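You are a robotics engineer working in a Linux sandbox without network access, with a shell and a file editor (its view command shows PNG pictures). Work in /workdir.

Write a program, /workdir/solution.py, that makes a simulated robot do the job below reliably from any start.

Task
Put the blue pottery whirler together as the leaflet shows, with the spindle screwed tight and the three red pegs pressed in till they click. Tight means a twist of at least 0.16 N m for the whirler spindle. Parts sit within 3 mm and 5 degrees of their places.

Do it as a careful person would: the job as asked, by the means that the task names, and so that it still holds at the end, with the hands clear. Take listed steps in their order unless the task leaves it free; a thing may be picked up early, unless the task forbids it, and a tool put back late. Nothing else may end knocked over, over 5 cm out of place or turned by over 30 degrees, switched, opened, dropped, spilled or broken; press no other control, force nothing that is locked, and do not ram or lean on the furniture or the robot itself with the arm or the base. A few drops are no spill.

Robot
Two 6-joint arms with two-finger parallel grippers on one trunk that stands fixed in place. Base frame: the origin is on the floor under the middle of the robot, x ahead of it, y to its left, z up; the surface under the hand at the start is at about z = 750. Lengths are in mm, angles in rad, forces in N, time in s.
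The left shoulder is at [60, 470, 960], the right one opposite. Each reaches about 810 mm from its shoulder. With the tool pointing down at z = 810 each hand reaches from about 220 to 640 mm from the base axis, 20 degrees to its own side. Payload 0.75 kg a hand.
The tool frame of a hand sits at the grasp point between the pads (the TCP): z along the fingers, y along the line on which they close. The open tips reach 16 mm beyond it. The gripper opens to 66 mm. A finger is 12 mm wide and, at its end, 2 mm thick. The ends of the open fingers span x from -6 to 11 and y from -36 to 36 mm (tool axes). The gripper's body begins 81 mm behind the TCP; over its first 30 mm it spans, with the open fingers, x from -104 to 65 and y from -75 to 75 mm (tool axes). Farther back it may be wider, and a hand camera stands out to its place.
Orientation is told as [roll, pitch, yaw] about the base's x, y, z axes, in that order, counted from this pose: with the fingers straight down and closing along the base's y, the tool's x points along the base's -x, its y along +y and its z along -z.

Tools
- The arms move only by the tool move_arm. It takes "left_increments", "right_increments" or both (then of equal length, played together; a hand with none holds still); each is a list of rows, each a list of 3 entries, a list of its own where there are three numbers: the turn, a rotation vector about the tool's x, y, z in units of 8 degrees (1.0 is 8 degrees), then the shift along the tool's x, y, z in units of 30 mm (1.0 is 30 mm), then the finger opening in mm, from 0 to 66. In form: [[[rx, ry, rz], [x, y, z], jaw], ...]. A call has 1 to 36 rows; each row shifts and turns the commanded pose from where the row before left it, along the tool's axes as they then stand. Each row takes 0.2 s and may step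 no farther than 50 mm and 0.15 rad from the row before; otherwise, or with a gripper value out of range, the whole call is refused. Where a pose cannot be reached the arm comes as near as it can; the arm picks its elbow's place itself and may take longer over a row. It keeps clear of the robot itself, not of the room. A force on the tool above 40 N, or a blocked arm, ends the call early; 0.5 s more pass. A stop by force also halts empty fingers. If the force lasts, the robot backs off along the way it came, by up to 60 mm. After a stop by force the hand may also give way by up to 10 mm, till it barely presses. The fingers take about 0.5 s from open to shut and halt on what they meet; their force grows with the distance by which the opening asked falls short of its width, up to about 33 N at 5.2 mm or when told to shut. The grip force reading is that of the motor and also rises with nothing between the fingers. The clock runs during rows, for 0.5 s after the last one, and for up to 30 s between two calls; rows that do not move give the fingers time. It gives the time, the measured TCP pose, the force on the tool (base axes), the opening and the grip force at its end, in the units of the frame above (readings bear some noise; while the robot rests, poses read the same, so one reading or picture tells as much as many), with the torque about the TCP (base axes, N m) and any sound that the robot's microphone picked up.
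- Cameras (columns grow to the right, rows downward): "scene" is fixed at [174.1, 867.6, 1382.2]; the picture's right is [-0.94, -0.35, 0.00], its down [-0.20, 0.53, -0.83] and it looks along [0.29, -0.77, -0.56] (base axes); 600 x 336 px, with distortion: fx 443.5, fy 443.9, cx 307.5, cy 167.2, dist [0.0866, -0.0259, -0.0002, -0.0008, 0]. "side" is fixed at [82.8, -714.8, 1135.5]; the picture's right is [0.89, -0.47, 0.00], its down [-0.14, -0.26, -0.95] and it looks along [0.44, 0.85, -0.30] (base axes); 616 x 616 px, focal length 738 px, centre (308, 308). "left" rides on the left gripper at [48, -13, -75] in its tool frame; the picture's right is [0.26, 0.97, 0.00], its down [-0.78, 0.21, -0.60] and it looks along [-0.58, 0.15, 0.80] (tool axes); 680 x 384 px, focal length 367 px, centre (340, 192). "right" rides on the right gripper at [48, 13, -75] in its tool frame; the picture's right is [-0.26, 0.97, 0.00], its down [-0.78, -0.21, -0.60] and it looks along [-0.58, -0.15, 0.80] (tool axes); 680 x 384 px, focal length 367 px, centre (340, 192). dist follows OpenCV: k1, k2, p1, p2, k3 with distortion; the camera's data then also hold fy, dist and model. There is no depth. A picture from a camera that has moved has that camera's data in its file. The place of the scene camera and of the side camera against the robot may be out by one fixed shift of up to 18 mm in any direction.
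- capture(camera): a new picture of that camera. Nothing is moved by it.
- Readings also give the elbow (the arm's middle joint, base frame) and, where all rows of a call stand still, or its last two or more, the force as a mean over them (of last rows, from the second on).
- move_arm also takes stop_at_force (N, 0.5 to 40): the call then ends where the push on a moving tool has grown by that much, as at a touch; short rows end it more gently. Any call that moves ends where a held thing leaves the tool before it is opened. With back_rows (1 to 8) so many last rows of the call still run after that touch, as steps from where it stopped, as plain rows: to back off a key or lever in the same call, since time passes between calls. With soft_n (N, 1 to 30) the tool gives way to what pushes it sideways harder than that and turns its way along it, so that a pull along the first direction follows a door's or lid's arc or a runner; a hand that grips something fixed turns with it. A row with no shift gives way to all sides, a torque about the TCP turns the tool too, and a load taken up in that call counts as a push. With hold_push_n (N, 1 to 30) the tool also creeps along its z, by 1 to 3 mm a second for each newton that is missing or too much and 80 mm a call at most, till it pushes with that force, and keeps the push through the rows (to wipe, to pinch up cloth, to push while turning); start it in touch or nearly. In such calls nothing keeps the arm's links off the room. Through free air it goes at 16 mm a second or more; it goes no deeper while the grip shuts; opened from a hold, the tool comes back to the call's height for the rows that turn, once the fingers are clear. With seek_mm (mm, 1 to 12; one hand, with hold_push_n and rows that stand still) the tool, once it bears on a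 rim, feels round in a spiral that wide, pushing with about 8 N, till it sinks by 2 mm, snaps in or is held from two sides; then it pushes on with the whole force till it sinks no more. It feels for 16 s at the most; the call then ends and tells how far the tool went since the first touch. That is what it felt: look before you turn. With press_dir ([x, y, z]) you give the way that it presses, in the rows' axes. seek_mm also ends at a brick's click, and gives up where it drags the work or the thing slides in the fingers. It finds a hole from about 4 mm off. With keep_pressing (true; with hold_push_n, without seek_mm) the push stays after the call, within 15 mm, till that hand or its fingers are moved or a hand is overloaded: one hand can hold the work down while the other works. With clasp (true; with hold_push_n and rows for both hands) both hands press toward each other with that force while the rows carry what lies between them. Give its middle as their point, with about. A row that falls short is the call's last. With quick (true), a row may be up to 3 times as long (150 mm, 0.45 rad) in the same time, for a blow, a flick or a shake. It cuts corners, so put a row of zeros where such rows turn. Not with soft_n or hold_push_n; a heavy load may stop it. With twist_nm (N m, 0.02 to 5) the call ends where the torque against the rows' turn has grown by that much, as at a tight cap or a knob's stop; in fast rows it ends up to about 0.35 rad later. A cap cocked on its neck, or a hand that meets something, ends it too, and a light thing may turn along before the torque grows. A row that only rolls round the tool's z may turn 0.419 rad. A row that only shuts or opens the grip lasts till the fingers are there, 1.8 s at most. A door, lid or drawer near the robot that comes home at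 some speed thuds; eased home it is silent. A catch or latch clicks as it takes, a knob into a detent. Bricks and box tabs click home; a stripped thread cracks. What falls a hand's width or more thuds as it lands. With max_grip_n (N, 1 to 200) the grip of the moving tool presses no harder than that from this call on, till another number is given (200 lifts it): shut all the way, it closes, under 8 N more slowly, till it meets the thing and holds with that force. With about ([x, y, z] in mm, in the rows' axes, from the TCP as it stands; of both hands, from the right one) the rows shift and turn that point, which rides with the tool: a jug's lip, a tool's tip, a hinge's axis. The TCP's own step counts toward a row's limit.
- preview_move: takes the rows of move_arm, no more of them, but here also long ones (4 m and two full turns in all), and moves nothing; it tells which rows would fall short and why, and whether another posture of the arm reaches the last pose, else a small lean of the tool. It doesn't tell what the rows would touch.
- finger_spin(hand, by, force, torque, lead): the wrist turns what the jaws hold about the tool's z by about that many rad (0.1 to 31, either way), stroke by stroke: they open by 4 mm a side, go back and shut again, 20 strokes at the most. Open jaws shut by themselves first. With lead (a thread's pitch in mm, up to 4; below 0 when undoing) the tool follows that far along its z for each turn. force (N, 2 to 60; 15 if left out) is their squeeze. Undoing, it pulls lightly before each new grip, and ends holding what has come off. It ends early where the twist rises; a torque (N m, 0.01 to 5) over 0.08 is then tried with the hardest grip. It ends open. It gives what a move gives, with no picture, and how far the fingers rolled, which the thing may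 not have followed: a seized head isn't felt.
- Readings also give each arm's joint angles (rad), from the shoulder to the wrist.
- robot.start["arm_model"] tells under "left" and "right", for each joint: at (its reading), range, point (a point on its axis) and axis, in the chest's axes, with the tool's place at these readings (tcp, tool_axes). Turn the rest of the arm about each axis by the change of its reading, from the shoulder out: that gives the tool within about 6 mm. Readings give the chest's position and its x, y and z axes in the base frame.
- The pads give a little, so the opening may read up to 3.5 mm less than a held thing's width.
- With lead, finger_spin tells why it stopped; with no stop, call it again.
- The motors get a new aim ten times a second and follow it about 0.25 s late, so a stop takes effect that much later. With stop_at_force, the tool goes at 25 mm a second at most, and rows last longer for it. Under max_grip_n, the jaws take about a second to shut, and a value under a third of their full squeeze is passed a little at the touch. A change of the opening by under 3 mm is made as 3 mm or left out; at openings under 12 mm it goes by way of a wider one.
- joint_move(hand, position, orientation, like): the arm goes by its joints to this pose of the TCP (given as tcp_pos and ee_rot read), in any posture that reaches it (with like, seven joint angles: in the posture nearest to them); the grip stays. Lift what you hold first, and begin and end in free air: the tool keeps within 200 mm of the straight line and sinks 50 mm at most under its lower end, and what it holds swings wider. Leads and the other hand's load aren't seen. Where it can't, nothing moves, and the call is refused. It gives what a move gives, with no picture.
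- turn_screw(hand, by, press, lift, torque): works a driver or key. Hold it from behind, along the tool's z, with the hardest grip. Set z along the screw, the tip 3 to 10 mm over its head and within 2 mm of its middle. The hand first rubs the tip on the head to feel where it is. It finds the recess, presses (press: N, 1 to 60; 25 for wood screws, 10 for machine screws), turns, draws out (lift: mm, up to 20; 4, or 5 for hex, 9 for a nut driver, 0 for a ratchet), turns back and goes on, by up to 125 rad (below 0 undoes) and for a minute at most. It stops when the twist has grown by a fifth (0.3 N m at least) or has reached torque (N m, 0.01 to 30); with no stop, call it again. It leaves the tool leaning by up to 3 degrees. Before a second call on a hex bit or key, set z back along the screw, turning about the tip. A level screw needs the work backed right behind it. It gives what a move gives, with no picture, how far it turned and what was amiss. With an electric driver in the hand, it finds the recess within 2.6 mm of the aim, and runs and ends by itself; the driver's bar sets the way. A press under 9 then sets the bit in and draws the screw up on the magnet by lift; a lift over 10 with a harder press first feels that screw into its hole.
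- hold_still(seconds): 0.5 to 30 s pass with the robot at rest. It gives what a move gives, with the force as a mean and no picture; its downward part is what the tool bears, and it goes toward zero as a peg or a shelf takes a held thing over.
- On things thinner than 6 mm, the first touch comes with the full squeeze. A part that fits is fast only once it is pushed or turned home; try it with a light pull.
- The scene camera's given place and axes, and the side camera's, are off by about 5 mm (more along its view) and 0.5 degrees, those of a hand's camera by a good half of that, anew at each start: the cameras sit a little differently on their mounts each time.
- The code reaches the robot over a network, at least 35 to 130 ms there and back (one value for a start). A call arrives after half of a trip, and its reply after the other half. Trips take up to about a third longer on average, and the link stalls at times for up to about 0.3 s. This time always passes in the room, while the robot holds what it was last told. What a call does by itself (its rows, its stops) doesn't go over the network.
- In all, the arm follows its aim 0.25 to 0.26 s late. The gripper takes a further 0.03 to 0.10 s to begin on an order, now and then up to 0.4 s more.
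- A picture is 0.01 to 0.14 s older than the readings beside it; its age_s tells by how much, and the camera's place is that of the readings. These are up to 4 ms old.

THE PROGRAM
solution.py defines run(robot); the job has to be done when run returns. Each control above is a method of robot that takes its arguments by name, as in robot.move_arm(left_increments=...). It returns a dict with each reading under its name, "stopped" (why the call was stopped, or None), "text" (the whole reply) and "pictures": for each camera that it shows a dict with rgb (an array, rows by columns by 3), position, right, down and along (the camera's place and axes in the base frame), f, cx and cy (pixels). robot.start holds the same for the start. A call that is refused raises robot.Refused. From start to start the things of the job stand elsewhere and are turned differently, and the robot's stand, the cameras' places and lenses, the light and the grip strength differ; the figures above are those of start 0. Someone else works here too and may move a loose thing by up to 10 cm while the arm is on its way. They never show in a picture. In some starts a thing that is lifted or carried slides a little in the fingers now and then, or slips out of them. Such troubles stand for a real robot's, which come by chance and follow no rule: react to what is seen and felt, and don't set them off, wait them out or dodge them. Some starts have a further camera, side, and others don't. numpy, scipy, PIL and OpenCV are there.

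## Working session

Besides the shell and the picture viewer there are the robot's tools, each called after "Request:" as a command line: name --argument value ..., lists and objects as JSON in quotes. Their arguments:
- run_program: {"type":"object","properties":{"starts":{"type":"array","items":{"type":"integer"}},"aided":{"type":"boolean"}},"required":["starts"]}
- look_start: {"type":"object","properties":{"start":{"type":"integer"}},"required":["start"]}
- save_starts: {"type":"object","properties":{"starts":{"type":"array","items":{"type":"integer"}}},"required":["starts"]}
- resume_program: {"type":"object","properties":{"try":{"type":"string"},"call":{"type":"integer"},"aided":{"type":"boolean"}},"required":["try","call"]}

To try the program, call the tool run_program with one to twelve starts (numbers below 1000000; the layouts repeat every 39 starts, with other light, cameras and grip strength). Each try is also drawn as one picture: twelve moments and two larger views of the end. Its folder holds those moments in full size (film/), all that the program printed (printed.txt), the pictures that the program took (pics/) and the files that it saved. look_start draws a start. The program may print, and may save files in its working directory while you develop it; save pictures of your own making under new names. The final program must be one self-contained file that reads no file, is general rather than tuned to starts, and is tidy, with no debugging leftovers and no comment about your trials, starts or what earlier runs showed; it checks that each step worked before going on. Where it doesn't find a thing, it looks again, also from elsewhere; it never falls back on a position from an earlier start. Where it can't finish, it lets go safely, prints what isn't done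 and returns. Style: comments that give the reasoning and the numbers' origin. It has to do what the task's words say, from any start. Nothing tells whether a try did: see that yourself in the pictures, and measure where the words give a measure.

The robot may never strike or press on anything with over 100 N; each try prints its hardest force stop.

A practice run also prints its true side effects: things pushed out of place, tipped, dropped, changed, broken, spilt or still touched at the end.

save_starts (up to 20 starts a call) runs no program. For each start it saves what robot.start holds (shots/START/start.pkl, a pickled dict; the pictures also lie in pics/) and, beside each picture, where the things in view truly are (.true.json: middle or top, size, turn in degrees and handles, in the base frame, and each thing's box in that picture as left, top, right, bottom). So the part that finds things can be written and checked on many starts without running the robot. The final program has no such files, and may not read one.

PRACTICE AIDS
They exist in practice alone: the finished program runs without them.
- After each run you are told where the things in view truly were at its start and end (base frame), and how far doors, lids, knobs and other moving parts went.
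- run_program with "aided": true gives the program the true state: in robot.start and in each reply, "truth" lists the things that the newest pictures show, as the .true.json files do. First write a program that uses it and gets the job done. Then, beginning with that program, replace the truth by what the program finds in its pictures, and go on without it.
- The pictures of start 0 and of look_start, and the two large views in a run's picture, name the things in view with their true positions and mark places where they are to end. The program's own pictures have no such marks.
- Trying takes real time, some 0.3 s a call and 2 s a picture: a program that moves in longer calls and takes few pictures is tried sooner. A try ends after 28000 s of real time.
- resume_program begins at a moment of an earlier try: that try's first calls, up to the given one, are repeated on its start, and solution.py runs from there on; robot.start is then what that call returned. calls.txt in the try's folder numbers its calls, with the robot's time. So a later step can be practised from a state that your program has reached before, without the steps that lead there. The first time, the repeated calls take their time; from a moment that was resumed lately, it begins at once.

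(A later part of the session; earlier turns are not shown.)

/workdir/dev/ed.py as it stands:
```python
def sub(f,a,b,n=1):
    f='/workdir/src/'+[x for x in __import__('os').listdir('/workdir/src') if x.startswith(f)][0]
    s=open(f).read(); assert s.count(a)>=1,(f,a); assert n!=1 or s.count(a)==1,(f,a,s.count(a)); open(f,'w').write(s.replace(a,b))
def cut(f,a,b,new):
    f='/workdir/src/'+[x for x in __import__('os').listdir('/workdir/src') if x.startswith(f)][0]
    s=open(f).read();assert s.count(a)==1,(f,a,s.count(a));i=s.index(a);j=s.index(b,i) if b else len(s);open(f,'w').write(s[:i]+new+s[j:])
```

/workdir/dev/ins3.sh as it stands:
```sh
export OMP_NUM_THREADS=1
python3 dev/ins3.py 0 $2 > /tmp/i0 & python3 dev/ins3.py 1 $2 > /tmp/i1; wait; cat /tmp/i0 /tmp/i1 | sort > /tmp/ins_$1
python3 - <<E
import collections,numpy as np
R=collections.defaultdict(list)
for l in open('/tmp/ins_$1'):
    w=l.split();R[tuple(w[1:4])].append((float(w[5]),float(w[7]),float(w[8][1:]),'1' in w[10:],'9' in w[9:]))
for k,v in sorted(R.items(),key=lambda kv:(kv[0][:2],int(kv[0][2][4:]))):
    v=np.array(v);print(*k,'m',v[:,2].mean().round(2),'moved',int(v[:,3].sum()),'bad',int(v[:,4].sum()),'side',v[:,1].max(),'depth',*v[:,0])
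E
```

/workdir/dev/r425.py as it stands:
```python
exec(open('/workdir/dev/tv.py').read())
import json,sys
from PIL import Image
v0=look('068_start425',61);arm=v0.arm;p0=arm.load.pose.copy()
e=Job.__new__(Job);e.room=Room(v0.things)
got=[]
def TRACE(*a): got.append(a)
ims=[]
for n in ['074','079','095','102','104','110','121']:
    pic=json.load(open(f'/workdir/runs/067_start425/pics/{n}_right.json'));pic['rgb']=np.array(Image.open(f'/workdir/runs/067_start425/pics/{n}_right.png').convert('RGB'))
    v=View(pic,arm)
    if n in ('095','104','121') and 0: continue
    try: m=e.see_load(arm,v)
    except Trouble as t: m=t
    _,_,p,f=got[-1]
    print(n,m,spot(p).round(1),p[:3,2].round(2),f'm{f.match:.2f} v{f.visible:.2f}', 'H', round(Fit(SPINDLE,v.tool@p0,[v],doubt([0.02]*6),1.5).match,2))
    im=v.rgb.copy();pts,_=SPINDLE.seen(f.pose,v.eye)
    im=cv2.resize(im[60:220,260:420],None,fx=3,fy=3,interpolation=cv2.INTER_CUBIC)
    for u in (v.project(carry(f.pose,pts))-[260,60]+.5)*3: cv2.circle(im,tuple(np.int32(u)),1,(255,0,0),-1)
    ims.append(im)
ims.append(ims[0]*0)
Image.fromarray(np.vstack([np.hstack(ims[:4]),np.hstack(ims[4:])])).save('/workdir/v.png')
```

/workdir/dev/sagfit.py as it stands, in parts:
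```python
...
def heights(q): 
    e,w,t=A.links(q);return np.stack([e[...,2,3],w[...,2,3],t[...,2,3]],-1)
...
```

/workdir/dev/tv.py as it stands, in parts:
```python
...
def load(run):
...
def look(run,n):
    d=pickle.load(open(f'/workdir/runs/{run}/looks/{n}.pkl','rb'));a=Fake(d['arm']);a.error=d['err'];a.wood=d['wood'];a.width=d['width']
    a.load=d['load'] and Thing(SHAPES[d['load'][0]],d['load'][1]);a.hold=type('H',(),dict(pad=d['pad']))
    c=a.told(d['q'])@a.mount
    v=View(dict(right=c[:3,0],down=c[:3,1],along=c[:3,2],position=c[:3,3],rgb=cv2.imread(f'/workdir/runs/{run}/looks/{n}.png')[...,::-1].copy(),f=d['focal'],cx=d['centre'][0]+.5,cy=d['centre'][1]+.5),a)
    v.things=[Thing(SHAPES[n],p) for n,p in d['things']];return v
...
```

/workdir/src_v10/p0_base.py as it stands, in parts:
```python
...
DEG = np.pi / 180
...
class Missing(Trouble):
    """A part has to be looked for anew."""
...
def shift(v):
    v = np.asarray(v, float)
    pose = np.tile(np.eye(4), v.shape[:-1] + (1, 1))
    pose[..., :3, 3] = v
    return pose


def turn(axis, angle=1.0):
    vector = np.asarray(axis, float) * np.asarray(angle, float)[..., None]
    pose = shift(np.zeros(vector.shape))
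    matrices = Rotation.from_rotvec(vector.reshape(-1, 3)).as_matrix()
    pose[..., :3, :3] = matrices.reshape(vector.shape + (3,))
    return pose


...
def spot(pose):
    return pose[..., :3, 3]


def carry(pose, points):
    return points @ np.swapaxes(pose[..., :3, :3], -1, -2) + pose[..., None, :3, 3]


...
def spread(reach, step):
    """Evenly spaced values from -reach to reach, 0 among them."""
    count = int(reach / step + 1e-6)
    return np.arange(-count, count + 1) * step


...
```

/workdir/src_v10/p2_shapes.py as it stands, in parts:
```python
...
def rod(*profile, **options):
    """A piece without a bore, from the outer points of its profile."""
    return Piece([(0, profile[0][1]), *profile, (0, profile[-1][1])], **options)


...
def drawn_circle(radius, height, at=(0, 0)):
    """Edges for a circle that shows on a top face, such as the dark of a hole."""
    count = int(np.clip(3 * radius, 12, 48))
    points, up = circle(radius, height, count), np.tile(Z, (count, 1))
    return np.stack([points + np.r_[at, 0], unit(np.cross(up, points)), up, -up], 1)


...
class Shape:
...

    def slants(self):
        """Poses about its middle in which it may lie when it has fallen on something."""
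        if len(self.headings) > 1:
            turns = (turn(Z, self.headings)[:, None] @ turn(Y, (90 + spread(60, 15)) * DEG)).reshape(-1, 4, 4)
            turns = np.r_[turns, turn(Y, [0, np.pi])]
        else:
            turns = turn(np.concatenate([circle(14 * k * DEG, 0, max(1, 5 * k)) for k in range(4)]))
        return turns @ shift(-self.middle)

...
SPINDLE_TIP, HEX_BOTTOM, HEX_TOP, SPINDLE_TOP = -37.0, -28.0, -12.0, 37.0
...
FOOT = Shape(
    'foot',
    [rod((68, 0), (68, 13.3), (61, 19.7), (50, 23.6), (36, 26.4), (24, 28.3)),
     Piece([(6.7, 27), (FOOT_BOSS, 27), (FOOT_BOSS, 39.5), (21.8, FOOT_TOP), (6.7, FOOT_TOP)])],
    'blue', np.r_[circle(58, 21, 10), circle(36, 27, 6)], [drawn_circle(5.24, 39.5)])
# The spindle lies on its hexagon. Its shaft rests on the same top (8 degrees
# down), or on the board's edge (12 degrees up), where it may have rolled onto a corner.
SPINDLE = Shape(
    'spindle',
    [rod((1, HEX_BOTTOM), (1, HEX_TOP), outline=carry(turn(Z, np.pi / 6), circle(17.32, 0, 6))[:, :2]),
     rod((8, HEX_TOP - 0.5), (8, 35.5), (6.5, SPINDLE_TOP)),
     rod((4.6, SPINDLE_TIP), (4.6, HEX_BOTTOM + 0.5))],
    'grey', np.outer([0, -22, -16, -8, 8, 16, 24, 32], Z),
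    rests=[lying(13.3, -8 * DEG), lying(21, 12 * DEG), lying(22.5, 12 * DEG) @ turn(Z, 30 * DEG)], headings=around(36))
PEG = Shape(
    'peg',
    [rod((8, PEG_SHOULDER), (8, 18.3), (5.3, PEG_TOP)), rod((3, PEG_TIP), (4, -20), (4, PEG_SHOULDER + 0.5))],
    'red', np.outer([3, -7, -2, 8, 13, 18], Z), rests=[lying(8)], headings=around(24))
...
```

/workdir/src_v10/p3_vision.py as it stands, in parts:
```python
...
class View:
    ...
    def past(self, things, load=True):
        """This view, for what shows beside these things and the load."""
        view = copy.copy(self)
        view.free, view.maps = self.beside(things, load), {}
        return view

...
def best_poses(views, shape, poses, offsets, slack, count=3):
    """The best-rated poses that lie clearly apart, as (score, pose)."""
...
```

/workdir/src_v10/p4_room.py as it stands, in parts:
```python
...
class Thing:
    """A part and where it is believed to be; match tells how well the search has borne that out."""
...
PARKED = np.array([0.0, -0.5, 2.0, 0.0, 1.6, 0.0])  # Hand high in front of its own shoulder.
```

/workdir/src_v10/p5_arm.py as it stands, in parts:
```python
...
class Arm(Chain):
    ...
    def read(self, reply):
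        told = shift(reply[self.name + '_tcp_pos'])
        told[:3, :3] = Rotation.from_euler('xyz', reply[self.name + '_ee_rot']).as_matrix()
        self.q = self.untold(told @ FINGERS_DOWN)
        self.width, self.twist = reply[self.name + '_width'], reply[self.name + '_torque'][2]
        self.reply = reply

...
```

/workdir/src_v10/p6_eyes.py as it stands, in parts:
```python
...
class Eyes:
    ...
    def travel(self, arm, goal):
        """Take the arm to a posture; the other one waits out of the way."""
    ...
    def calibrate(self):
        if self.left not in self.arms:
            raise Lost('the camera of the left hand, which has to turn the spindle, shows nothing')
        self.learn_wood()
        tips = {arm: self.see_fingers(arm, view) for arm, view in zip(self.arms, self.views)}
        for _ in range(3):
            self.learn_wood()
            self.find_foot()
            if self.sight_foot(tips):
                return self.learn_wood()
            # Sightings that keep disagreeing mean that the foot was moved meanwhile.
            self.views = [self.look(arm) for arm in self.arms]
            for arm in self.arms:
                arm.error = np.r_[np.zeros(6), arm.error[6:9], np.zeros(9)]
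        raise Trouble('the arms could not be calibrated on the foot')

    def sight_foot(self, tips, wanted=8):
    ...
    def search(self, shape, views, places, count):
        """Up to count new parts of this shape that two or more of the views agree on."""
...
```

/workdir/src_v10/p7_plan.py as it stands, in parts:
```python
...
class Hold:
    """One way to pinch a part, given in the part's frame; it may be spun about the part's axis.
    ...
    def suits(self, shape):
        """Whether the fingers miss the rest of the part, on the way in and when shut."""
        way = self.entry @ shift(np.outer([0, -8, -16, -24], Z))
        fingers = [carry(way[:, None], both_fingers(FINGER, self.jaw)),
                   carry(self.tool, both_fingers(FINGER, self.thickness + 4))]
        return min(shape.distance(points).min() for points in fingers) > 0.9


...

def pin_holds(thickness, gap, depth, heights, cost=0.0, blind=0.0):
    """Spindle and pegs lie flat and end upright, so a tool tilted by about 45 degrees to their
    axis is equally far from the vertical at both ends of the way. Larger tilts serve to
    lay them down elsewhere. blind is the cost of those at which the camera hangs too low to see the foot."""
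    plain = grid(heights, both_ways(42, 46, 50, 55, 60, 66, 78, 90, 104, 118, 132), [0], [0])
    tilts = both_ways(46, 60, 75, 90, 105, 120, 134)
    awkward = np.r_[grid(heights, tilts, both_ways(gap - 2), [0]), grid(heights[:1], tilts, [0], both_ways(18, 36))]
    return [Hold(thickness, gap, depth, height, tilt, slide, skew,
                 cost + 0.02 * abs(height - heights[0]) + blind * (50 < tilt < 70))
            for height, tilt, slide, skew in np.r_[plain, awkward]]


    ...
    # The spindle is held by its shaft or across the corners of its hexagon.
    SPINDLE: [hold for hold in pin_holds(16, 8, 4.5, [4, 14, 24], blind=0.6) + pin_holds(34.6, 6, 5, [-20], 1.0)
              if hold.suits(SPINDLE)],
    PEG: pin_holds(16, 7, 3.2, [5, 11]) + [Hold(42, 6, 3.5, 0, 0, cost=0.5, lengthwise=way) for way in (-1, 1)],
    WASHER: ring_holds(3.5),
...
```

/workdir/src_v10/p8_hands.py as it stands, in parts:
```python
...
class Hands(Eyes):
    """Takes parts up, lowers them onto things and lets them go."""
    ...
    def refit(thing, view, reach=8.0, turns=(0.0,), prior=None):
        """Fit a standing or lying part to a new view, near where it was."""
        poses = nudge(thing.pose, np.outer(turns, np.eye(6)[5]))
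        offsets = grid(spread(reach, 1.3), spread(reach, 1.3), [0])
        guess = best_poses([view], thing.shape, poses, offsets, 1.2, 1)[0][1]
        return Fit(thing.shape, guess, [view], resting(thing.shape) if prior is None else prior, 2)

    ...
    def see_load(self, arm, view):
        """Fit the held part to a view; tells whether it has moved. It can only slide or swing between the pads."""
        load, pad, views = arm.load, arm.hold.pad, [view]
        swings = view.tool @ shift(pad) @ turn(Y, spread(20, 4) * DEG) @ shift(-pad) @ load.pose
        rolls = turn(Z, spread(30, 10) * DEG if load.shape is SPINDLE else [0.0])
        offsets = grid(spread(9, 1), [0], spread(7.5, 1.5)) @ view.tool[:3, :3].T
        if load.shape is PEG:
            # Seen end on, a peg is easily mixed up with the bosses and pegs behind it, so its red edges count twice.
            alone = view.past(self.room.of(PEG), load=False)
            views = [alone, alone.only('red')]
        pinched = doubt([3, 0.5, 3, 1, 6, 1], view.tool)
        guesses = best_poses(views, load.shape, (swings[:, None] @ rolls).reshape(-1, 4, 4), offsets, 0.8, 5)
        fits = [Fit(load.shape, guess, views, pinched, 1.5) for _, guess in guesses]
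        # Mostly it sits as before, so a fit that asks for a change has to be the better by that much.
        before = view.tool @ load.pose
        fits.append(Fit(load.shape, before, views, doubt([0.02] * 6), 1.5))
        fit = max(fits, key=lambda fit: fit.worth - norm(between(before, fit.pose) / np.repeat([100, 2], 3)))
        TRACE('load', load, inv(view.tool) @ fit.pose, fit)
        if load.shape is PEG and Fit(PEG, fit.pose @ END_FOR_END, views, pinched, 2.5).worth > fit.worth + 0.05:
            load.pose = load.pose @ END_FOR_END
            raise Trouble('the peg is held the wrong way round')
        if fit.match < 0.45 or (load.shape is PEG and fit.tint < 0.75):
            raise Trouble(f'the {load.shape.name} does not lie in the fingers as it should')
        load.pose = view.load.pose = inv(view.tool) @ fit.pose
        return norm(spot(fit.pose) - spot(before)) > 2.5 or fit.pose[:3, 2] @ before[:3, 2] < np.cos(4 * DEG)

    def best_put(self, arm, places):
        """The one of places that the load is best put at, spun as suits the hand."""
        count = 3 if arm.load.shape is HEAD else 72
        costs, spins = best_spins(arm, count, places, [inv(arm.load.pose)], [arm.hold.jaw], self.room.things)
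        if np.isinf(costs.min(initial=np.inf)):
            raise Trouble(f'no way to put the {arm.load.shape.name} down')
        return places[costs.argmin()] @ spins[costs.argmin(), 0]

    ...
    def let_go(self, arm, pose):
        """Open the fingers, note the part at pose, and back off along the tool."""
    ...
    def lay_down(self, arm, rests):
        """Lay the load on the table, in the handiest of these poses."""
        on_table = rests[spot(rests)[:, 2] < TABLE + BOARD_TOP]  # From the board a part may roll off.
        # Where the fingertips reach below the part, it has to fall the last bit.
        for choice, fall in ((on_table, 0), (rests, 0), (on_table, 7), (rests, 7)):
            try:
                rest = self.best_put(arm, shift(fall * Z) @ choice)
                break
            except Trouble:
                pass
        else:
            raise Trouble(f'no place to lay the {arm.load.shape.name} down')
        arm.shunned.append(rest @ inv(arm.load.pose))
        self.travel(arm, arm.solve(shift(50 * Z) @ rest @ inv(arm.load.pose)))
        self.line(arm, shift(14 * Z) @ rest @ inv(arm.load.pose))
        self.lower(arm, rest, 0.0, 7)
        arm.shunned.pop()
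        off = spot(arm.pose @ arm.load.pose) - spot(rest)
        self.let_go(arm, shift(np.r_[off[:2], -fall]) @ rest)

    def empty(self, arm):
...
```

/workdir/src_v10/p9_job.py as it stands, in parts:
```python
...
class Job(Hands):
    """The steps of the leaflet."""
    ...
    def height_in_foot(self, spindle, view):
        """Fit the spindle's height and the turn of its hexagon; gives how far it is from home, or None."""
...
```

```bash
cd /workdir && cat dev/dry.py; cat src/p4_*.py; sed -n 262,305p src/p9_job.py
```

```text
# dry run of the job's planning on layouts from truth: dry.py seed layouts...
exec(open('/workdir/dev/plan1.py').read().replace('Hands.__new__(Hands)','Dry.__new__(Dry)'))
out=[];last=[]
TRACE=lambda *a:last.append(a)
class Dry(Job):
    def travel(s,arm,goal):
        for mover,target in ((arm.other,PARKED),(arm,goal)):
            if np.abs(mover.q-target).max()>.001:
                if s.room.route(mover,target) is None: out.append('NOWAY');pickle.dump((mover.name,mover.q,target,mover.error,mover.width,mover.load and (mover.load.shape.name,mover.load.pose),[(t.shape.name,t.pose) for t in s.room.things]),open(f'/tmp/noway_{seed}_{i}_{len(out)}.pkl','wb'))
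                elif mover.load:
                    way,pace=s.room.route(mover,target);Q=np.concatenate([np.linspace(a,b,12) for a,b in zip([mover.q]+way,way)])
                    P=carry(mover.tool(Q)@mover.load.pose,mover.load.shape.middle[None])[:,0];F=P*[1,1,0]
                    out[-1]+=f"<{off_line(F[None],F[:1],F[-1:]+1e-6).max():.0f},{P[:,2].max()-max(P[0,2],P[-1,2]):.0f}{'' if len(way)==7 else 'J'}{'s'*(pace<20)}>"
                mover.q=target.copy()
    def grasp(s,arm,thing,hold,spin):
        arm.width=66.;s.travel(arm,arm.solve(thing.pose@spin@hold.entry@LAST_LOOK))
        p=[l for l in last if l[0] in('plan','drag')][-1]
        out.append(f"{thing.shape.name[:2]}{arm.name[0].upper()}{p[2]:.1f}"+(f'(w{hold.thickness:.0f}j{hold.jaw:.0f})' if hold.cost>.45 else ''))
        arm.q=arm.solve(thing.pose@spin@hold.entry);s.room.things.remove(thing)
        arm.load,arm.hold,arm.width=Thing(thing.shape,inv(spin@hold.tool)),hold,hold.thickness;arm.load.part=thing;arm.bare_sag=0
    def line(s,arm,goal,*a,**k): arm.q=arm.solve(goal)
    def lower(s,arm,place,low,*a): arm.q=arm.solve(place@inv(arm.load.pose));return 0
    def lay_down(s,arm,rests): Job.lay_down(s,arm,rests);out[-1]+='>'+'b'*int(spot(rests[0])[2]>772)
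    def look_at_whirler(s,*a): pass
    def put(s,arm,places,entry):
        place=s.best_put(arm,places);s.travel(arm,arm.solve(shift((entry+22)*Z)@place@inv(arm.load.pose)));s.lower(arm,place,0)
        s.stack.append(arm.load.part);s.let_go(arm,place)
seed=int(sys.argv[1])
for i in map(int,sys.argv[2:]):
    e=world(i);e.stack=[];e.head=None;e.astray=[];e.left.other,e.right.other=e.right,e.left;e.room.unknown=25;rng=np.random.default_rng(seed*100+i)
    for a in e.arms:
        a.grip=lambda *x:0;a.bend=lambda *x:0;a.force=0;a.sag=0;type(a).pose=property(lambda a:a.tool(a.q))
        if seed: a.error=rng.normal(size=18)*ERROR_SIZES*.7;a.error[12:14]=rng.normal(size=2)*5
    out=[];t0=time.time();f0=e.foot.middle.copy();r=e.room
    try:
        e.bring_within(556);out.append(f'[{apart(f0,e.foot.middle):.0f}]')
        sp=r.of(SPINDLE)[0];pl=e.seat(SPINDLE_START)[None];e.put(e.fetch(sp,pl),pl,2)
        W=r.of(WASHER)
        for p in (W[0],r.of(BALL_RING)[0],W[1],r.of(HEAD)[0]):
            if p.shape is HEAD: e.ready_pegs()
            h=e.next_height();pl=e.head_places() if p.shape is HEAD else e.seat(h)[None];e.put(e.fetch(p,pl),pl,SHAFT_TOP-h)
        e.head=p
        for peg in sorted(r.of(PEG),key=lambda p:p.middle[1]): e.put(e.fetch(peg,e.free_bosses()),e.free_bosses(),11)
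    except Trouble as x:
        p=[l for l in last if l[0] in('plan','drag')][-1];out.append(f'FAIL {x} {p[1].middle[:2].round() if p[0]=="plan" else p[1]}')
    print(i,f'{time.time()-t0:.0f}s',' '.join(out),flush=True)
# ------------------------------------------------------------- keeping clear

class Thing:
    """A part and where it is believed to be; match tells how well the search has borne that out."""

    def __init__(self, shape, pose, match=1.0):
        self.shape, self.pose, self.match = shape, pose, match

    @property
    def middle(self):
        return carry(self.pose, self.shape.middle[None])[0]

    def distance(self, points):
        """Exact enough within 25 mm; farther off, the distance to a ball or box round it."""
        distance = norm(points - self.middle, axis=-1) - self.shape.radius
        near = distance < 100
        if near.any():
            local = carry(inv(self.pose), points[near])
            boxed = np.maximum(self.shape.low - local, local - self.shape.high).max(-1)
            boxed[boxed < 25] = self.shape.distance(local[boxed < 25])
            distance[near] = boxed
        return distance


def finger_points():
    """Points all over a finger's wedge, closest together at its tip."""
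    tips, roots = WEDGE[[0, 1, 4, 5]], WEDGE[[2, 3, 6, 7]]
    shares = np.array([0, 3, 6, 9, 12.5, 16, 20, 24, 29, 35, 42, 50, 58, 68, 78]) / 78
    rings = tips + (roots - tips) * shares[:, None, None]
    return np.concatenate([rings, (rings[:, :2] + rings[:, 2:]) / 2], 1).reshape(-1, 3)


FINGER = np.r_[finger_points(), LUMP]
# The gripper's body in the tool's frame, measured with the other hand's camera:
# the fingers' rail, the camera, the large box opposite it, and the wrist.
BOX = grid([-116, -88, -62], [-24, 0, 24], [-98, -120, -142])
BODY = np.r_[grid([-29, 0, 29], spread(74, 18.5), [-77]), grid([-29, 29], spread(74, 37), [-104]),
             grid([44, 65], [-32, 0, 32], [-74, -96]), BOX, circle(32, -135, 6), circle(32, -170, 6)]
BODY_MARGIN = 7.0  # Covers the gaps between the body's points.
MARGIN = 22.0      # The room kept on the way: a fast arm cuts corners and trails by a centimetre.


def off_line(points, start, end):
    """Distances of points from stretches (one stretch for each set of points)."""
    run, points = (end - start)[:, None], points - start[:, None]
    share = np.clip((points * run).sum(-1) / (run * run).sum(-1), 0, 1)
    return norm(points - share[..., None] * run, axis=-1)


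def off_platform(points):
    """The robot's own platform ends at x = 165 and is 100 higher than the table."""
    return np.maximum(points[..., 0] - 165, points[..., 2] - TABLE - 100)


class Room:
    """What stands on the table, and how a hand gets past it."""

    def __init__(self, things=(), unknown=0.0, wall=None):
        self.things, self.chance = list(things), np.random.default_rng(1)
        self.unknown = unknown  # Things not yet found, or moved since, may lie this high anywhere.
        self.wall = wall        # Till the leaflet is found, it may rise anywhere beyond this x.

    def of(self, shape):
        return [thing for thing in self.things if thing.shape is shape]

    @property
    def front(self):
        """The table is a rectangle that begins at this x or before it: 390 in front of the leaflet."""
        return self.of(LEAFLET)[0].pose[0, 3] - 390

    def distance(self, points, table=True):
        x, _, z = np.moveaxis(points, -1, 0)
        distance = off_platform(points) - 5
        if table:
            # Fingers may come closer to the table than to things: a touch there does no harm.
            # The layer in which unknown things may lie is not forbidden, but counts as tight.
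            height = z - TABLE + 2 + np.clip(z - TABLE + 2, 0, 4)
            distance = np.minimum(distance, np.maximum(height - self.unknown, height * MARGIN / (MARGIN + self.unknown)))
        if self.wall and not self.of(LEAFLET):
            distance = np.minimum(distance, (self.wall - x) * np.cos(30 * DEG) + (z - TABLE) * np.sin(30 * DEG))
        for thing in self.things:
            distance = np.minimum(distance, thing.distance(points))
        return distance

    def clearance(self, arm, q, jaw, load=None):
        """For each posture, the least room round arm, fingers and load."""
        if len(q) > 400:  # In batches, to spare memory.
            jaw = np.broadcast_to(jaw, len(q))
            return np.concatenate([self.clearance(arm, q[k:k + 400], jaw[k:k + 400], load)
                                   for k in range(0, len(q), 400)])
        elbow, wrist, tool = (arm.base() @ link for link in arm.links(q + arm.error[:6]))
        forearm = spot(wrist)[:, None] + (spot(elbow) - spot(wrist))[:, None] * np.array([[0], [0.2], [0.4]])
        fingers = both_fingers(FINGER, np.reshape(jaw, (-1, 1, 1)))
        points = [np.concatenate([carry(tool, finger) for finger in fingers], 1), carry(tool, BODY), forearm]
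        margins = [0, BODY_MARGIN, 50]
        if load:
            points, margins = points + [carry(tool @ load.pose, load.shape.skin)], margins + [0]
        margins = np.repeat(margins, [len(part[0]) for part in points])
        room = (self.distance(np.concatenate(points, 1)) - margins).min(1)
        # The gripper must also stay off its own forearm, upper arm and shoulder, and
        # the robot will not bring it within 22 of the platform, by its own reckoning.
        shoulder = np.tile(spot(arm.shoulder), (len(q), 1))
        slack = np.min([off_line(carry(tool, BOX), spot(elbow), spot(wrist)).min(1) - 42,
                        off_line(points[1], shoulder, spot(elbow)).min(1) - 70,
                        off_line(points[1], shoulder, shoulder - 110 * Z).min(1) - 95,
                        off_platform(carry(arm.told(q), BODY)).min(1) - 22, 100 * (arm.leeway(q) + 0.05)], 0)
        return np.where(slack < 0, np.minimum(slack, room), room)

    @staticmethod
    def low_ways(arm, goal):
        """Ways on which the load goes up, straight across and down, lowest first: a slip leaves it on the table."""
        shares = np.r_[0, np.linspace(0, 1, 7), 1]
        q = arm.q + np.outer(shares, goal - arm.q)
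        tools = arm.tool(q)
        middles = carry(tools @ arm.load.pose, arm.load.shape.middle[None])[:, 0]
        straight = middles[0] + np.outer(shares, middles[-1] - middles[0])
        for rise in range(10, 260, 20):
            lifts = np.minimum(rise, straight[:, 2].max() + rise / 2 - straight[:, 2])
            lifts[[0, -1]] = 0
            way = arm.solve(shift(straight + np.outer(lifts, Z) - middles) @ tools)
            if np.abs(way - q).max() < 0.8:  # Else the wrist would flip.
                yield list(way[1:])

    def ways(self, arm, goal):
        """Ways to try: straight in the joints, arching up from the shoulder, or backing into the open first."""
        if arm.load:
            yield from self.low_ways(arm, goal)
        yield [goal]
        for rise, fold in grid([0.12, 0.25, 0.4], [1, 0]):
            high = np.clip(np.array([arm.q, goal]) + [0, -rise, fold * rise, 0, 0, 0], LOWEST, HIGHEST)
            yield from ([high.mean(0), goal], [high[0], goal], [high[1], goal], [*high, goal])
        exits = []
        for end in (arm.q, goal):
            near = np.clip(end + self.chance.normal(size=(120, 6)) * 55 / LEVERS, LOWEST, HIGHEST)
            room = [np.minimum(self.clearance(arm, end + share * (near - end), arm.width, arm.load), 70 * share)
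                    for share in (0.25, 0.5, 1)]
            exits.append(near[np.argsort(-np.sum(room, 0))[:3]])
        for first, last in itertools.product(*exits):
            middle = (first + last) / 2
            yield from ([first, last, goal], [first, np.r_[middle[0], PARKED[1:3], middle[3:]], last, goal],
                        [first, np.r_[first[0], PARKED[1:]], np.r_[last[0], PARKED[1:]], last, goal])

    def route(self, arm, goal):
        """Postures that lead the arm to goal and the pace that suits them, or None.

        Near a tight end the way may be as tight. Where no way has the full margin,
        half of it will do for an arm that goes slowly.
        """
        ends = self.clearance(arm, np.array([arm.q, goal]), arm.width, arm.load) - 2.5
        if ends[1] < -4:
            return None
        for margin, pace in ((MARGIN, 30 if arm.load else 44), (MARGIN / 2, 14)):
            for way in self.ways(arm, goal):
                steps = np.concatenate([np.linspace(a, b, 3 + int(np.abs((b - a) * LEVERS).sum() / margin))
                                        for a, b in zip([arm.q] + way, way)])
                from_ends = np.abs((steps[:, None] - [arm.q, goal]) * LEVERS).max(2)
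                needed = np.minimum(margin, (ends + margin / 150 * from_ends).min(1))
                if all((self.clearance(arm, steps[part], arm.width, arm.load) >= needed[part]).all()
                       for part in (slice(2, None, 4), slice(None))):
                    return way, pace
        return None


LEVERS = np.array([500, 500, 380, 180, 200, 100])  # Roughly how far the gripper goes per rad of each joint.
PARKED = np.array([0.0, -0.5, 2.0, 0.0, 1.6, 0.0])  # Hand high in front of its own shoulder.


            if Room(feet).distance(carry(part.pose, part.shape.skin), table=False).min() < 8:
                places = place + (BOSSES + (HEAD_SEAT - PEG_SHOULDER) * Z if part.shape is PEG else [SPINDLE_START * Z])
                self.relay(part, shift(places), [thing for thing in self.besides(part) if thing is not self.foot] + feet)

    def ready_pegs(self):
        """The head on the whirler will bar the way to pegs behind it, so those are moved first."""
        head = Thing(HEAD, self.head_places()[1])
        for peg in self.room.of(PEG):
            later = [thing for thing in self.besides(peg) if thing.shape is not HEAD] + [head]
            self.relay(peg, head.pose @ shift(BOSSES - PEG_SHOULDER * Z), later)

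    def drag_foot(self, place):
        """The foot is too heavy to lift, but it slides when pulled by its boss with about 20 N."""
        arm, holds = self.left, HOLDS[FOOT]
        poses = shift(np.linspace(spot(self.foot.pose), place, 3))
        tools = poses[:, None, None] @ turn(Z, around(72)) @ np.array([hold.tool for hold in holds])[:, None]
        passed = [thing for thing in self.besides(self.foot) if thing not in self.stack]
        costs = (effort(arm, tools[0], holds[0].jaw, self.besides(self.foot), 0.01)
                 + effort(arm, tools[1:], holds[0].jaw, passed, 0.01).sum(0))
        how, spin = np.unravel_index(costs.argmin(), costs.shape)
        TRACE('drag', place, costs.min(), holds[how])
        if np.isinf(costs.min()):
            raise Trouble('no way to pull the foot within reach')
        self.grasp(arm, self.foot, holds[how], turn(Z, around(72)[spin]))
        goal = shift(place - spot(self.foot.pose)) @ arm.pose
        for _ in range(30):
            way = between(arm.pose, goal)
            if norm(way[:2]) < 8:
                break
            pull = arm.bend(15 * unit(way[:3] * [1, 1, 0]), arm.hold.pad)
            left = way * [1, 1, 0, 0, 0, 0] * max(1 - 20 / norm(way[:2]), 0)  # After a step of 20.
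            self.line(arm, nudge(goal, -left), 6, free=False, bend=pull)
            TRACE('pull', between(arm.pose, goal)[:3], arm.force, arm.width)
            self.check_grip(arm)
        self.line(arm, arm.pose, 6, free=False)
        self.let_go(arm, shift(np.r_[spot(arm.pose @ arm.load.pose)[:2], TABLE]))
        self.move_whirler(self.foot.pose)
        self.look_at_whirler(arm)

    def bring_within(self, reach):
        """Pull the foot nearer if it stands farther than this from the left shoulder."""
        for _ in range(4):
            if self.stretch() < reach:
                return
```

```bash
cd /workdir && python3 - <<'EOF'
exec(open('dev/ed.py').read())
sub('p2',"""# The spindle lies on its hexagon.""","""# The spindle lies on its hexagon.""")
sub('p2',"""     rod((8, HEX_TOP - 0.5), (8, 35.5), (6.5, SPINDLE_TOP)),
     rod((4.6, SPINDLE_TIP), (4.6, HEX_BOTTOM + 0.5))],
    'grey', np.outer([0, -22, -16, -8, 8, 16, 24, 32], Z),
""","""     rod((8.1, HEX_TOP - 0.5), (8.1, 35), (6.1, SPINDLE_TOP)),
     rod((4.6, SPINDLE_TIP), (4.6, HEX_BOTTOM + 0.5))],
    'grey', np.outer([0, -22, -16, -8, 8, 16, 24, 32], Z), [drawn_circle(6.1, SPINDLE_TOP)],
""")
sub('p7','''def pin_holds(thickness, gap, depth, heights, cost=0.0, blind=0.0):
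    """Spindle and pegs lie flat and end upright, so a tool tilted by about 45 degrees to their
    axis is equally far from the vertical at both ends of the way. Larger tilts serve to
    lay them down elsewhere. blind is the cost of those at which the camera hangs too low to see the foot."""
''','''def pin_holds(thickness, gap, depth, heights, cost=lambda height, tilt: 0.0):
    """Spindle and pegs lie flat and end upright, so a tool tilted by about 45 degrees to their
    axis is equally far from the vertical at both ends of the way. Larger tilts serve to
    lay them down elsewhere."""
''')
sub('p7','''    return [Hold(thickness, gap, depth, height, tilt, slide, skew,
                 cost + 0.02 * abs(height - heights[0]) + blind * (50 < tilt < 70))
            for height, tilt, slide, skew in np.r_[plain, awkward]]
''','''    return [Hold(thickness, gap, depth, height, tilt, slide, skew, cost(height, tilt) + 0.02 * abs(height - heights[0]))
            for height, tilt, slide, skew in np.r_[plain, awkward]]


def spindle_cost(height, tilt):
    """What speaks against a grip on the spindle: mostly that the camera could not guide the thread into the foot."""
    if height < HEX_TOP:  # The hexagon may turn in the pads, and a camera that hangs below it sees the hole edge on.
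        return 1.0 + 3.0 * (-70 < tilt < 0)
    end_on, foot_hidden = height > 20 and 0 < tilt < 48, 50 < tilt < 70
    return 1.0 * end_on + 0.6 * foot_hidden
''')
sub('p7','''    SPINDLE: [hold for hold in pin_holds(16, 8, 4.5, [4, 14, 24], blind=0.6) + pin_holds(34.6, 6, 5, [-20], 1.0)
              if hold.suits(SPINDLE)],
''','''    SPINDLE: [hold for hold in pin_holds(16, 8, 4.5, [4, 14, 24], spindle_cost) + pin_holds(34.6, 6, 5, [-20], spindle_cost)
              if hold.suits(SPINDLE)],
''')
sub('p8','''        # Where the fingertips reach below the part, it has to fall the last bit.
        for choice, fall in ((on_table, 0), (rests, 0), (on_table, 7), (rests, 7)):
            try:
                rest = self.best_put(arm, shift(fall * Z) @ choice)
                break
''','''        # Where the fingertips reach below the part, it has to fall the last bit.
        # One that has swung far in the pads can only be set down aslant.
        for choice, fall, slant in ((on_table, 0, 0), (rests, 0, 0), (on_table, 7, 0), (rests, 7, 0),
                                    (on_table, 0, 20), (on_table, 0, 40), (on_table, 0, 60)):
            try:
                rest = self.best_put(arm, shift(fall * Z) @ arm.load.shape.tipped(choice, slant * DEG))
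                break
''')
sub('p8','''        off = spot(arm.pose @ arm.load.pose) - spot(rest)
        self.let_go(arm, shift(np.r_[off[:2], -fall]) @ rest)
''','''        part, off = arm.load.part, spot(arm.pose @ arm.load.pose) - spot(rest)
        self.let_go(arm, shift(np.r_[off[:2], -fall]) @ rest)
        if slant:
            raise Missing(part, 'had to be set down aslant')
''')
sub('p2','''    def slants(self):
''','''    def tipped(self, poses, angle):
        """These resting poses tipped both ways by an angle, with the lowest point as high as before."""
        if not angle:
            return poses
        both = poses @ turn(Y, np.array([[-angle], [angle]]))
        rise = carry(poses, self.skin)[..., 2].min(-1) - carry(both, self.skin)[..., 2].min(-1)
        return (shift(rise[..., None] * Z) @ both).reshape(-1, 4, 4)

    def slants(self):
''')
sub('p9','''        for arm in self.arms:
            for step in (self.back_off, self.empty, release, lambda arm: self.travel(arm, PARKED)):
                try:
''','''        # Neither arm is parked before both are empty, for a parked hand hangs beyond the table.
        for step in (self.back_off, self.empty, release, lambda arm: self.travel(arm, PARKED)):
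            for arm in self.arms:
                try:
''')
EOF
cat src/p0_*.py; OMP_NUM_THREADS=1 python3 dev/r425.py
```

```text
"""Put the pottery whirler together as its leaflet shows.

Order of the leaflet: foot, spindle (screwed in), washer, ball ring, washer,
head, three pegs (pressed in).

The arms are soft and their readings are degrees off, so the program first
calibrates each arm and its camera by looking at the foot from several sides.
Parts are found by fitting the edges of their models to the hand cameras'
pictures: on the table before each grip, in the fingers before each fitting,
and on the whirler afterwards. Lengths are in mm, angles in rad, forces in N.
A pose is a 4 x 4 matrix in the base frame; most helpers take stacks of them.
"""
import copy
import itertools

import cv2
import numpy as np
from numpy.linalg import inv, norm
from scipy.spatial.transform import Rotation

X, Y, Z = np.eye(3)
DEG = np.pi / 180
TABLE = 750.0  # The task's table height; calibration makes it exact by definition.


class Trouble(Exception):
    """A step did not work out; the caller looks again and retries, or gives up."""


class Lost(Exception):
    """The job cannot be finished."""


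class Missing(Trouble):
    """A part has to be looked for anew."""

    def __init__(self, thing, why='is not where it was'):
        super().__init__(f'the {thing.shape.name} {why}')
        self.thing = thing


class Hemmed(Missing):
    """No grip can get at a part."""


# ------------------------------------------------------------------ geometry

def unit(v):
    return v / np.maximum(norm(v, axis=-1, keepdims=True), 1e-12)


def shift(v):
    v = np.asarray(v, float)
    pose = np.tile(np.eye(4), v.shape[:-1] + (1, 1))
    pose[..., :3, 3] = v
    return pose


def turn(axis, angle=1.0):
    vector = np.asarray(axis, float) * np.asarray(angle, float)[..., None]
    pose = shift(np.zeros(vector.shape))
    matrices = Rotation.from_rotvec(vector.reshape(-1, 3)).as_matrix()
    pose[..., :3, :3] = matrices.reshape(vector.shape + (3,))
    return pose


def frame(axes, origin):
    """The pose whose axes are nearest to the given (rounded) columns."""
    u, _, vt = np.linalg.svd(axes)
    pose = shift(origin)
    pose[:3, :3] = u @ vt
    return pose


def spot(pose):
    return pose[..., :3, 3]


def carry(pose, points):
    return points @ np.swapaxes(pose[..., :3, :3], -1, -2) + pose[..., None, :3, 3]


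def nudge(pose, step):
    """Shift a pose by step[:3] and turn it about its origin by step[3:] (base axes)."""
    moved = turn(step[..., 3:]) @ pose
    moved[..., :3, 3] = spot(pose) + step[..., :3]
    return moved


def between(start, end):
    """The step with which nudge takes start to end."""
    matrices = end[..., :3, :3] @ np.swapaxes(start[..., :3, :3], -1, -2)
    vector = Rotation.from_matrix(matrices.reshape(-1, 3, 3)).as_rotvec()
    return np.concatenate([spot(end) - spot(start), vector.reshape(matrices.shape[:-1])], -1)


def aligned(place, pose):
    """place, turned about its own z to be as like pose as it can be."""
    m = inv(place) @ pose
    return place @ turn(Z, np.arctan2(m[1, 0] - m[0, 1], m[0, 0] + m[1, 1]))


def lean(pose):
    """The angle between a pose's z and the vertical."""
    return np.arccos(np.clip(pose[..., 2, 2], -1, 1))


def apart(a, b):
    """The level distance between points."""
    return norm((a - b)[..., :2], axis=-1)


def grid(*axes):
    return np.stack(np.meshgrid(*axes, indexing='ij'), -1).reshape(-1, len(axes)).astype(float)


def spread(reach, step):
    """Evenly spaced values from -reach to reach, 0 among them."""
    count = int(reach / step + 1e-6)
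    return np.arange(-count, count + 1) * step


def around(count):
    return np.arange(count) * 2 * np.pi / count


def scattered(total, count):
    """Up to count indices, spread by the golden ratio so that no pattern is missed."""
    return np.unique(np.int32(np.arange(count) * 0.618034 % 1 * total))


def circle(radius, height, count):
    angles = around(count)
    return np.c_[radius * np.cos(angles), radius * np.sin(angles), np.full(count, float(height))]


074 False [-14.8  -0.2  30.5] [ 0.69 -0.   -0.73] m0.91 v0.44 H 0.49
079 False [-14.3  -0.1  30.2] [ 0.68 -0.   -0.73] m0.88 v0.44 H 0.4
095 True [-7.3 -1.1 40.8] [ 0.42  0.01 -0.91] m0.58 v0.77 H 0.14
102 False [-7.3 -1.1 40.8] [ 0.42  0.01 -0.91] m0.58 v0.78 H 0.12
104 False [-7.3 -1.1 40.8] [ 0.42  0.01 -0.91] m0.59 v0.78 H 0.19
110 True [-13.7  -1.   32.7] [ 0.64  0.02 -0.77] m0.81 v0.45 H 0.3
121 False [-12.4  -0.8  32.7] [ 0.6   0.02 -0.8 ] m0.80 v0.50 H 0.19
```

```bash
cd /workdir && python3 - <<'EOF'
exec(open('dev/ed.py').read())
sub('p8','''        guesses = best_poses(views, load.shape, (swings[:, None] @ rolls).reshape(-1, 4, 4), offsets, 0.8, 5)
''','''        guesses = best_poses(views, load.shape, (swings[:, None] @ rolls).reshape(-1, 4, 4), offsets, 0.8, 5)
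        # That search favours poses that the fingers hide little of, so the small changes get one of their own.
        guesses += best_poses(views, load.shape, swings[3:-3], offsets[norm(offsets, axis=1) < 2.6], 0.8, 1)
''')
EOF
OMP_NUM_THREADS=1 python3 dev/r425.py; bash dev/ins3.sh new
```

```text
074 False [-14.8  -0.2  30.5] [ 0.69 -0.   -0.73] m0.91 v0.44 H 0.49
079 False [-14.3  -0.1  30.2] [ 0.68 -0.   -0.73] m0.88 v0.44 H 0.4
095 False [-13.6  -0.1  31.4] [ 0.65 -0.   -0.76] m0.85 v0.46 H 0.14
102 False [-13.7  -0.   31.3] [ 0.65 -0.   -0.76] m0.81 v0.46 H 0.12
104 False [-13.7  -0.1  31.2] [ 0.65 -0.   -0.76] m0.80 v0.46 H 0.19
110 False [-13.6  -0.   31.2] [ 0.65 -0.   -0.76] m0.86 v0.46 H 0.3
121 False [-12.9   0.1  32. ] [ 0.61 -0.01 -0.79] m0.78 v0.46 H 0.19
w16 h14 tilt66 m 0.86 moved 0 bad 0 side 0.4 depth -2.3 -2.2
w16 h24 tilt-50 m 0.87 moved 0 bad 0 side 0.1 depth -2.3
w16 h24 tilt-46 m 0.88 moved 1 bad 0 side 2.6 depth -1.9 -1.8 -2.2 -2.2 -2.0
w16 h24 tilt-42 m 0.82 moved 1 bad 0 side 1.2 depth -2.1 -2.3 -1.5 -1.7
w16 h4 tilt-66 m 0.83 moved 0 bad 0 side 0.5 depth -0.4 -0.9 -1.2 -1.4 -1.8 -1.1 -1.4 -1.3 -0.8 -1.0 -0.9 -1.4 -1.2 -1.5 -1.1
w16 h4 tilt-60 m 0.84 moved 0 bad 0 side 0.6 depth -1.4 -1.6 -1.0 -1.9 -1.4 -1.7 -1.5
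w16 h4 tilt-55 m 0.79 moved 0 bad 0 side 0.7 depth -1.9 -1.4 -2.0 -1.8 2.9 -2.0 -2.2 -1.9 -1.5 -1.9
w16 h4 tilt-50 m 0.81 moved 0 bad 0 side 1.7 depth -1.9 -1.3 -1.8 -2.2 -2.2 -1.4 -2.4 -1.9 -1.7 -0.6 -1.9 -2.0 -1.5 -2.0 -2.0 -1.8 -2.1 -2.0 -0.8
w16 h4 tilt-46 m 0.89 moved 0 bad 0 side 0.9 depth -2.1 -1.6 -1.7 -2.0 -2.2 -2.1
w16 h4 tilt46 m 0.78 moved 0 bad 0 side 0.5 depth -2.3 -1.8 -2.6
w16 h4 tilt50 m 0.66 moved 0 bad 0 side 1.0 depth -2.0
w16 h4 tilt55 m 0.76 moved 0 bad 0 side 0.3 depth -2.0 -2.4 -2.6 -2.0
w16 h4 tilt60 m 0.82 moved 0 bad 0 side 0.4 depth -2.1 -1.8
w16 h4 tilt66 m 0.79 moved 0 bad 0 side 0.7 depth -2.4 -2.1 -2.5 -2.5 -1.7 -1.4 -1.8 -2.3 -2.1 -2.3 -2.3 -2.0 -2.1 -1.9
w35 h-20 tilt-60 m 0.78 moved 0 bad 0 side 0.3 depth -3.3
w35 h-20 tilt66 m 0.73 moved 0 bad 0 side 0.6 depth -0.5 -0.6 -0.7 -1.0 -0.1 -0.2 -0.3 -0.3 -0.2 -0.5 -0.7 -0.7 -0.4 -0.5 -0.7 -0.8 -1.0
```

```bash
cd /workdir && cat > dev/sp2.py <<'EOF'
# redo the spindle's fits on the table and in the foot
exec(open('/workdir/dev/tv.py').read())
import re,os
got=[]
def TRACE(*a): got.append(a)
A=[];B=[]
for d in sorted(glob.glob('/workdir/runs/0[56]*'))[int(sys.argv[1])::2]:
    run=d.split('/')[-1]
    try: T=open(d+'/trace.txt').read().split('\n')
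    except: continue
    for l in T:
        m=re.search(r'#(\d+) .* before <spindle.*?> \[spindle \[(.*?)\] z\[(.*?)\] m(\S+)',l)
        if m and os.path.exists(f'{d}/looks/{m[1]}.pkl'):
            v=look(run,int(m[1]));t=[t for t in v.things if t.shape is SPINDLE][0]
            f=Hands.refit(t,v.past([x for x in v.things if x.shape is PEG]),turns=spread(12,6)*DEG)
            A.append((float(m[4]),f.match,norm(spot(f.pose)-np.array(m[2].split(),float))))
        m=re.search(r'#(\d+) \S+ \S+ spindle \[spindle \[(.*?)\] z\[(.*?)\] m(\S+)',l)
        if m and os.path.exists(f'{d}/looks/{m[1]}.pkl'):
            v=look(run,int(m[1]));e=Job.__new__(Job);e.foot=[t for t in v.things if t.shape is FOOT][0]
            e.height_in_foot(Thing(SPINDLE,np.eye(4)),v);f=got[-1][1]
            B.append((float(m[4]),f.match,*(spot(f.pose)-np.array(m[2].split(),float))))
A=np.array(A);B=np.array(B)
print('table',len(A),A.mean(0),'worst',A[np.argsort(A[:,1])[:3]],A[np.argsort(-A[:,2])[:3]])
print('foot',len(B),B.mean(0),B.std(0),'worst',B[np.argsort(B[:,1])[:6]],B[np.argsort(-abs(B[:,4]))[:5]])
EOF
export OMP_NUM_THREADS=1; python3 dev/sp2.py 0 > /tmp/a & python3 dev/sp2.py 1; wait; cat /tmp/a
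(python3 dev/dry.py 1 0 12 16 29 35; python3 dev/dry.py 3 0 12 16 35) > /tmp/a & (python3 dev/dry.py 2 0 12 16 29 35;python3 dev/dry.py 4 0 12 16 35); wait; cat /tmp/a
```

```text
table 31 [0.71 0.72 1.11] worst [[0.2  0.17 0.4 ]
 [0.25 0.31 0.61]
 [0.47 0.46 0.08]] [[ 0.64  0.53 16.48]
 [ 0.74  0.9   3.35]
 [ 0.85  0.71  2.11]]
foot 151 [ 0.78  0.79 -0.11  0.08  0.09] [0.19 0.19 0.7  0.91 0.92] worst [[ 0.16  0.18 -1.18  0.92 -0.46]
 [ 0.17  0.18  0.05 -0.36  0.01]
 [ 0.21  0.18  0.04  1.17 -1.26]
 [ 0.21  0.18 -4.01 -3.98 -3.07]
 [ 0.19  0.19  0.23  1.94  2.46]
 [ 0.26  0.2   1.    0.18  0.88]] [[ 0.2   0.3  -0.05  5.66  6.74]
 [ 0.83  0.84  1.49  3.21 -3.3 ]
 [ 0.21  0.18 -4.01 -3.98 -3.07]
 [ 0.78  0.58  4.07  4.8  -2.72]
 [ 0.18  0.24 -3.87 -2.72 -2.64]]
table 29 [0.77 0.78 1.04] worst [[0.39 0.37 3.66]
 [0.64 0.64 0.13]
 [0.65 0.67 1.58]] [[0.75 0.81 4.14]
 [0.39 0.37 3.66]
 [0.77 0.75 2.67]]
foot 152 [ 0.83  0.83 -0.08  0.01  0.1 ] [0.06 0.06 0.27 0.41 0.41] worst [[ 0.72  0.67 -0.05  0.14  0.16]
 [ 0.6   0.67 -0.1  -0.27  0.2 ]
 [ 0.82  0.68 -1.12  1.54  2.03]
 [ 0.81  0.7  -0.42  0.63  0.45]
 [ 0.69  0.72 -0.05  0.08  0.29]
 [ 0.74  0.73 -0.23  0.34 -0.02]] [[ 0.82  0.68 -1.12  1.54  2.03]
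 [ 0.86  0.86 -0.58  0.18  1.94]
 [ 0.92  0.81 -0.16 -2.22 -1.66]
 [ 0.89  0.87  1.17 -0.86 -1.14]
 [ 0.79  0.85 -0.32 -1.85 -1.1 ]]
0 58s [0] spR4.0(w35j47)<2,5J> waL1.1<1,15J> baL1.8<1,5J> waR2.1<0,5J> peL4.3<1,5J>> peR5.9(w42j54)<1,5J>> heL0.0<1,15J> peR1.8<2,35J> peL3.7(w16j44)<2,36Js> peL1.8<1,45J>
12 55s [0] spR5.4(w35j61)<3,7J> waL1.3<1,15J> baR1.8<1,15J> waR1.8<1,15J> peR5.1<0,5J>> heL0.0<1,15J> peR2.1<5,15J> peR1.8<2,15J> peL2.4<4,55J>
16 47s [0] spR3.3<1,5J> waL1.3<1,5J> baR1.9<0,15J> waR1.9<0,5J> peL5.2<26,161J>> heL0.0<0,15J> peR2.3<2,45J> peL1.8<1,45J> peL3.3(w16j37)<0,35J>
29 68s foL0.0 [34] spR3.0<16,79J> waR1.1<1,5J> baR1.2<1,5J> waR1.2<1,5J> peR4.5<0,5J>> peR7.8(w42j54)<1,5J>> peR7.9<2,85J>> heL0.0<1,15J> peR1.9<6,85J> peR2.2<2,35J> peL2.0<3,46J>
35 68s [0] spR3.3<1,5J> waL1.5<0,5J> baR1.7<0,15J> waR1.7<0,5J> peL5.9(w42j54)<1,55J>> peL4.3<0,5J>> heL0.0<1,15J> peR5.6(w16j44)<3,55J> peL1.8<156,158J> peL1.8<211,183J>
0 54s [0] spR4.1(w35j47)<3,5J> waL1.1<1,15J> baL1.8<0,5J> waR2.0<1,15J> peL4.3<1,5J>> peR6.0(w42j54)<1,5J>> heL0.0<1,15J> peR1.9<2,35J> peL3.7(w16j44)<5,25Js> peL1.8<2,45J>
12 43s [0] spR6.1(w35j61)<3,7J> waL0.9<1,15J> baL1.6<0,5J> waR2.1<0,15J> peR5.8<0,5J>> heL0.0<1,15J> peR2.0<2,15J> peL2.7<2,35J> peL2.0<7,35Js>
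16 40s [0] spR3.2<1,5J> waL1.2<2,15J> baL1.7<0,5J> waR1.9<0,5J> peL5.0<26,159J>> heL0.0<0,15J> peR2.3<1,35J> peL1.8<3,55J> peL3.4(w16j37)<2,45J>
35 67s [0] spR3.8<1,5J> waR2.1<0,15J> baR2.1<0,5J> waR2.1<0,15J> peL6.5(w42j54)<1,65J>> peL4.3<0,5J>> peL7.3(w16j37)<135,107J>> heL0.0<1,15J> peL1.9<1,35Js> peL1.8<2,45J> peL1.9<3,35Js>
0 60s [0] spR4.2(w35j47)<2,5J> waL0.8<1,15J> baL1.5<1,5J> waR2.1<0,15J> peL4.3<1,5J>> peR6.8(w42j54)<1,5J>> heL0.0<1,15J> peL2.6<6,55J> peL3.7(w16j44)<2,36Js> peL1.8<1,45J>
12 52s [0] spR5.8(w35j61)<3,7J> waL1.0<1,15J> baL1.8<1,5J> waR2.0<1,15J> peR5.0<0,5J>> heL0.0<1,15J> peR2.2<2,25J> peR1.8<2,15J> peL2.3<33,135J>
16 55s [0] spR3.2<1,5J> waL1.2<2,15J> baL1.6<0,5J> waR1.9<0,5J> peL5.0<64,67J>> heL0.0<0,15J> peR2.3<1,35J> peL1.9<113,89J> peL3.4(w16j37)<2,45J>
29 67s foL0.1 [34] spR3.1<1,16J> waR1.2<1,5J> baR1.2<1,5J> waR1.2<1,5J> peL4.5<0,5J>> peR6.7(w42j54)<1,5J>> peR8.5<3,85J>> heL0.0<1,15J> peR1.8<1,45J> peL2.0<5,45J> peL2.0<113,85J>
35 65s [0] spR3.5<1,5J> waR1.9<1,15J> baR1.9<1,5J> waR1.9<1,5J> peL6.2(w42j54)<1,65J>> peL4.3<0,5J>> peL7.1(w16j37)<39,175J>> heL0.0<1,15J> peR1.9<86,234J> peL1.8<2,45J> peL1.9<3,35Js>
0 57s [0] spR4.0(w35j47)<3,5J> waL1.1<1,15J> baL1.8<0,5J> waR2.0<0,5J> peL4.3<0,5J>> peR6.4<2,5J>> heL0.0<1,15J> peR1.8<1,45J> peL2.1<6,45J> peL3.7(w16j44)<4,35Js>
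12 49s [0] spR6.0<1,5J>> spL2.2<2,5J> waL1.0<1,15J> baL1.6<1,5J> waR2.1<0,5J> peR5.0<0,5J>> heL0.0<1,15J> peR2.0<1,15J> peR1.8<1,15J> peL2.3<53,54J>
16 48s [0] spR3.2<1,5J> waL1.2<2,15J> baL1.6<0,5J> waR1.9<1,15J> peL5.0<23,159J>> heL0.0<0,15J> peL2.3<1,35J> peL1.9<113,90J> peL3.4(w16j37)<2,45J>
35 66s [0] spR3.5<0,5J> waL1.8<0,5J> baR1.9<0,5J> waR1.9<1,5J> peL6.2(w42j54)<1,75J>> peL4.5<0,5J>> peL6.8(w16j37)<37,173J>> heL0.0<1,15J> peL1.9<149,134J> peL1.9<142,151J> peL1.9<110,89J>
```

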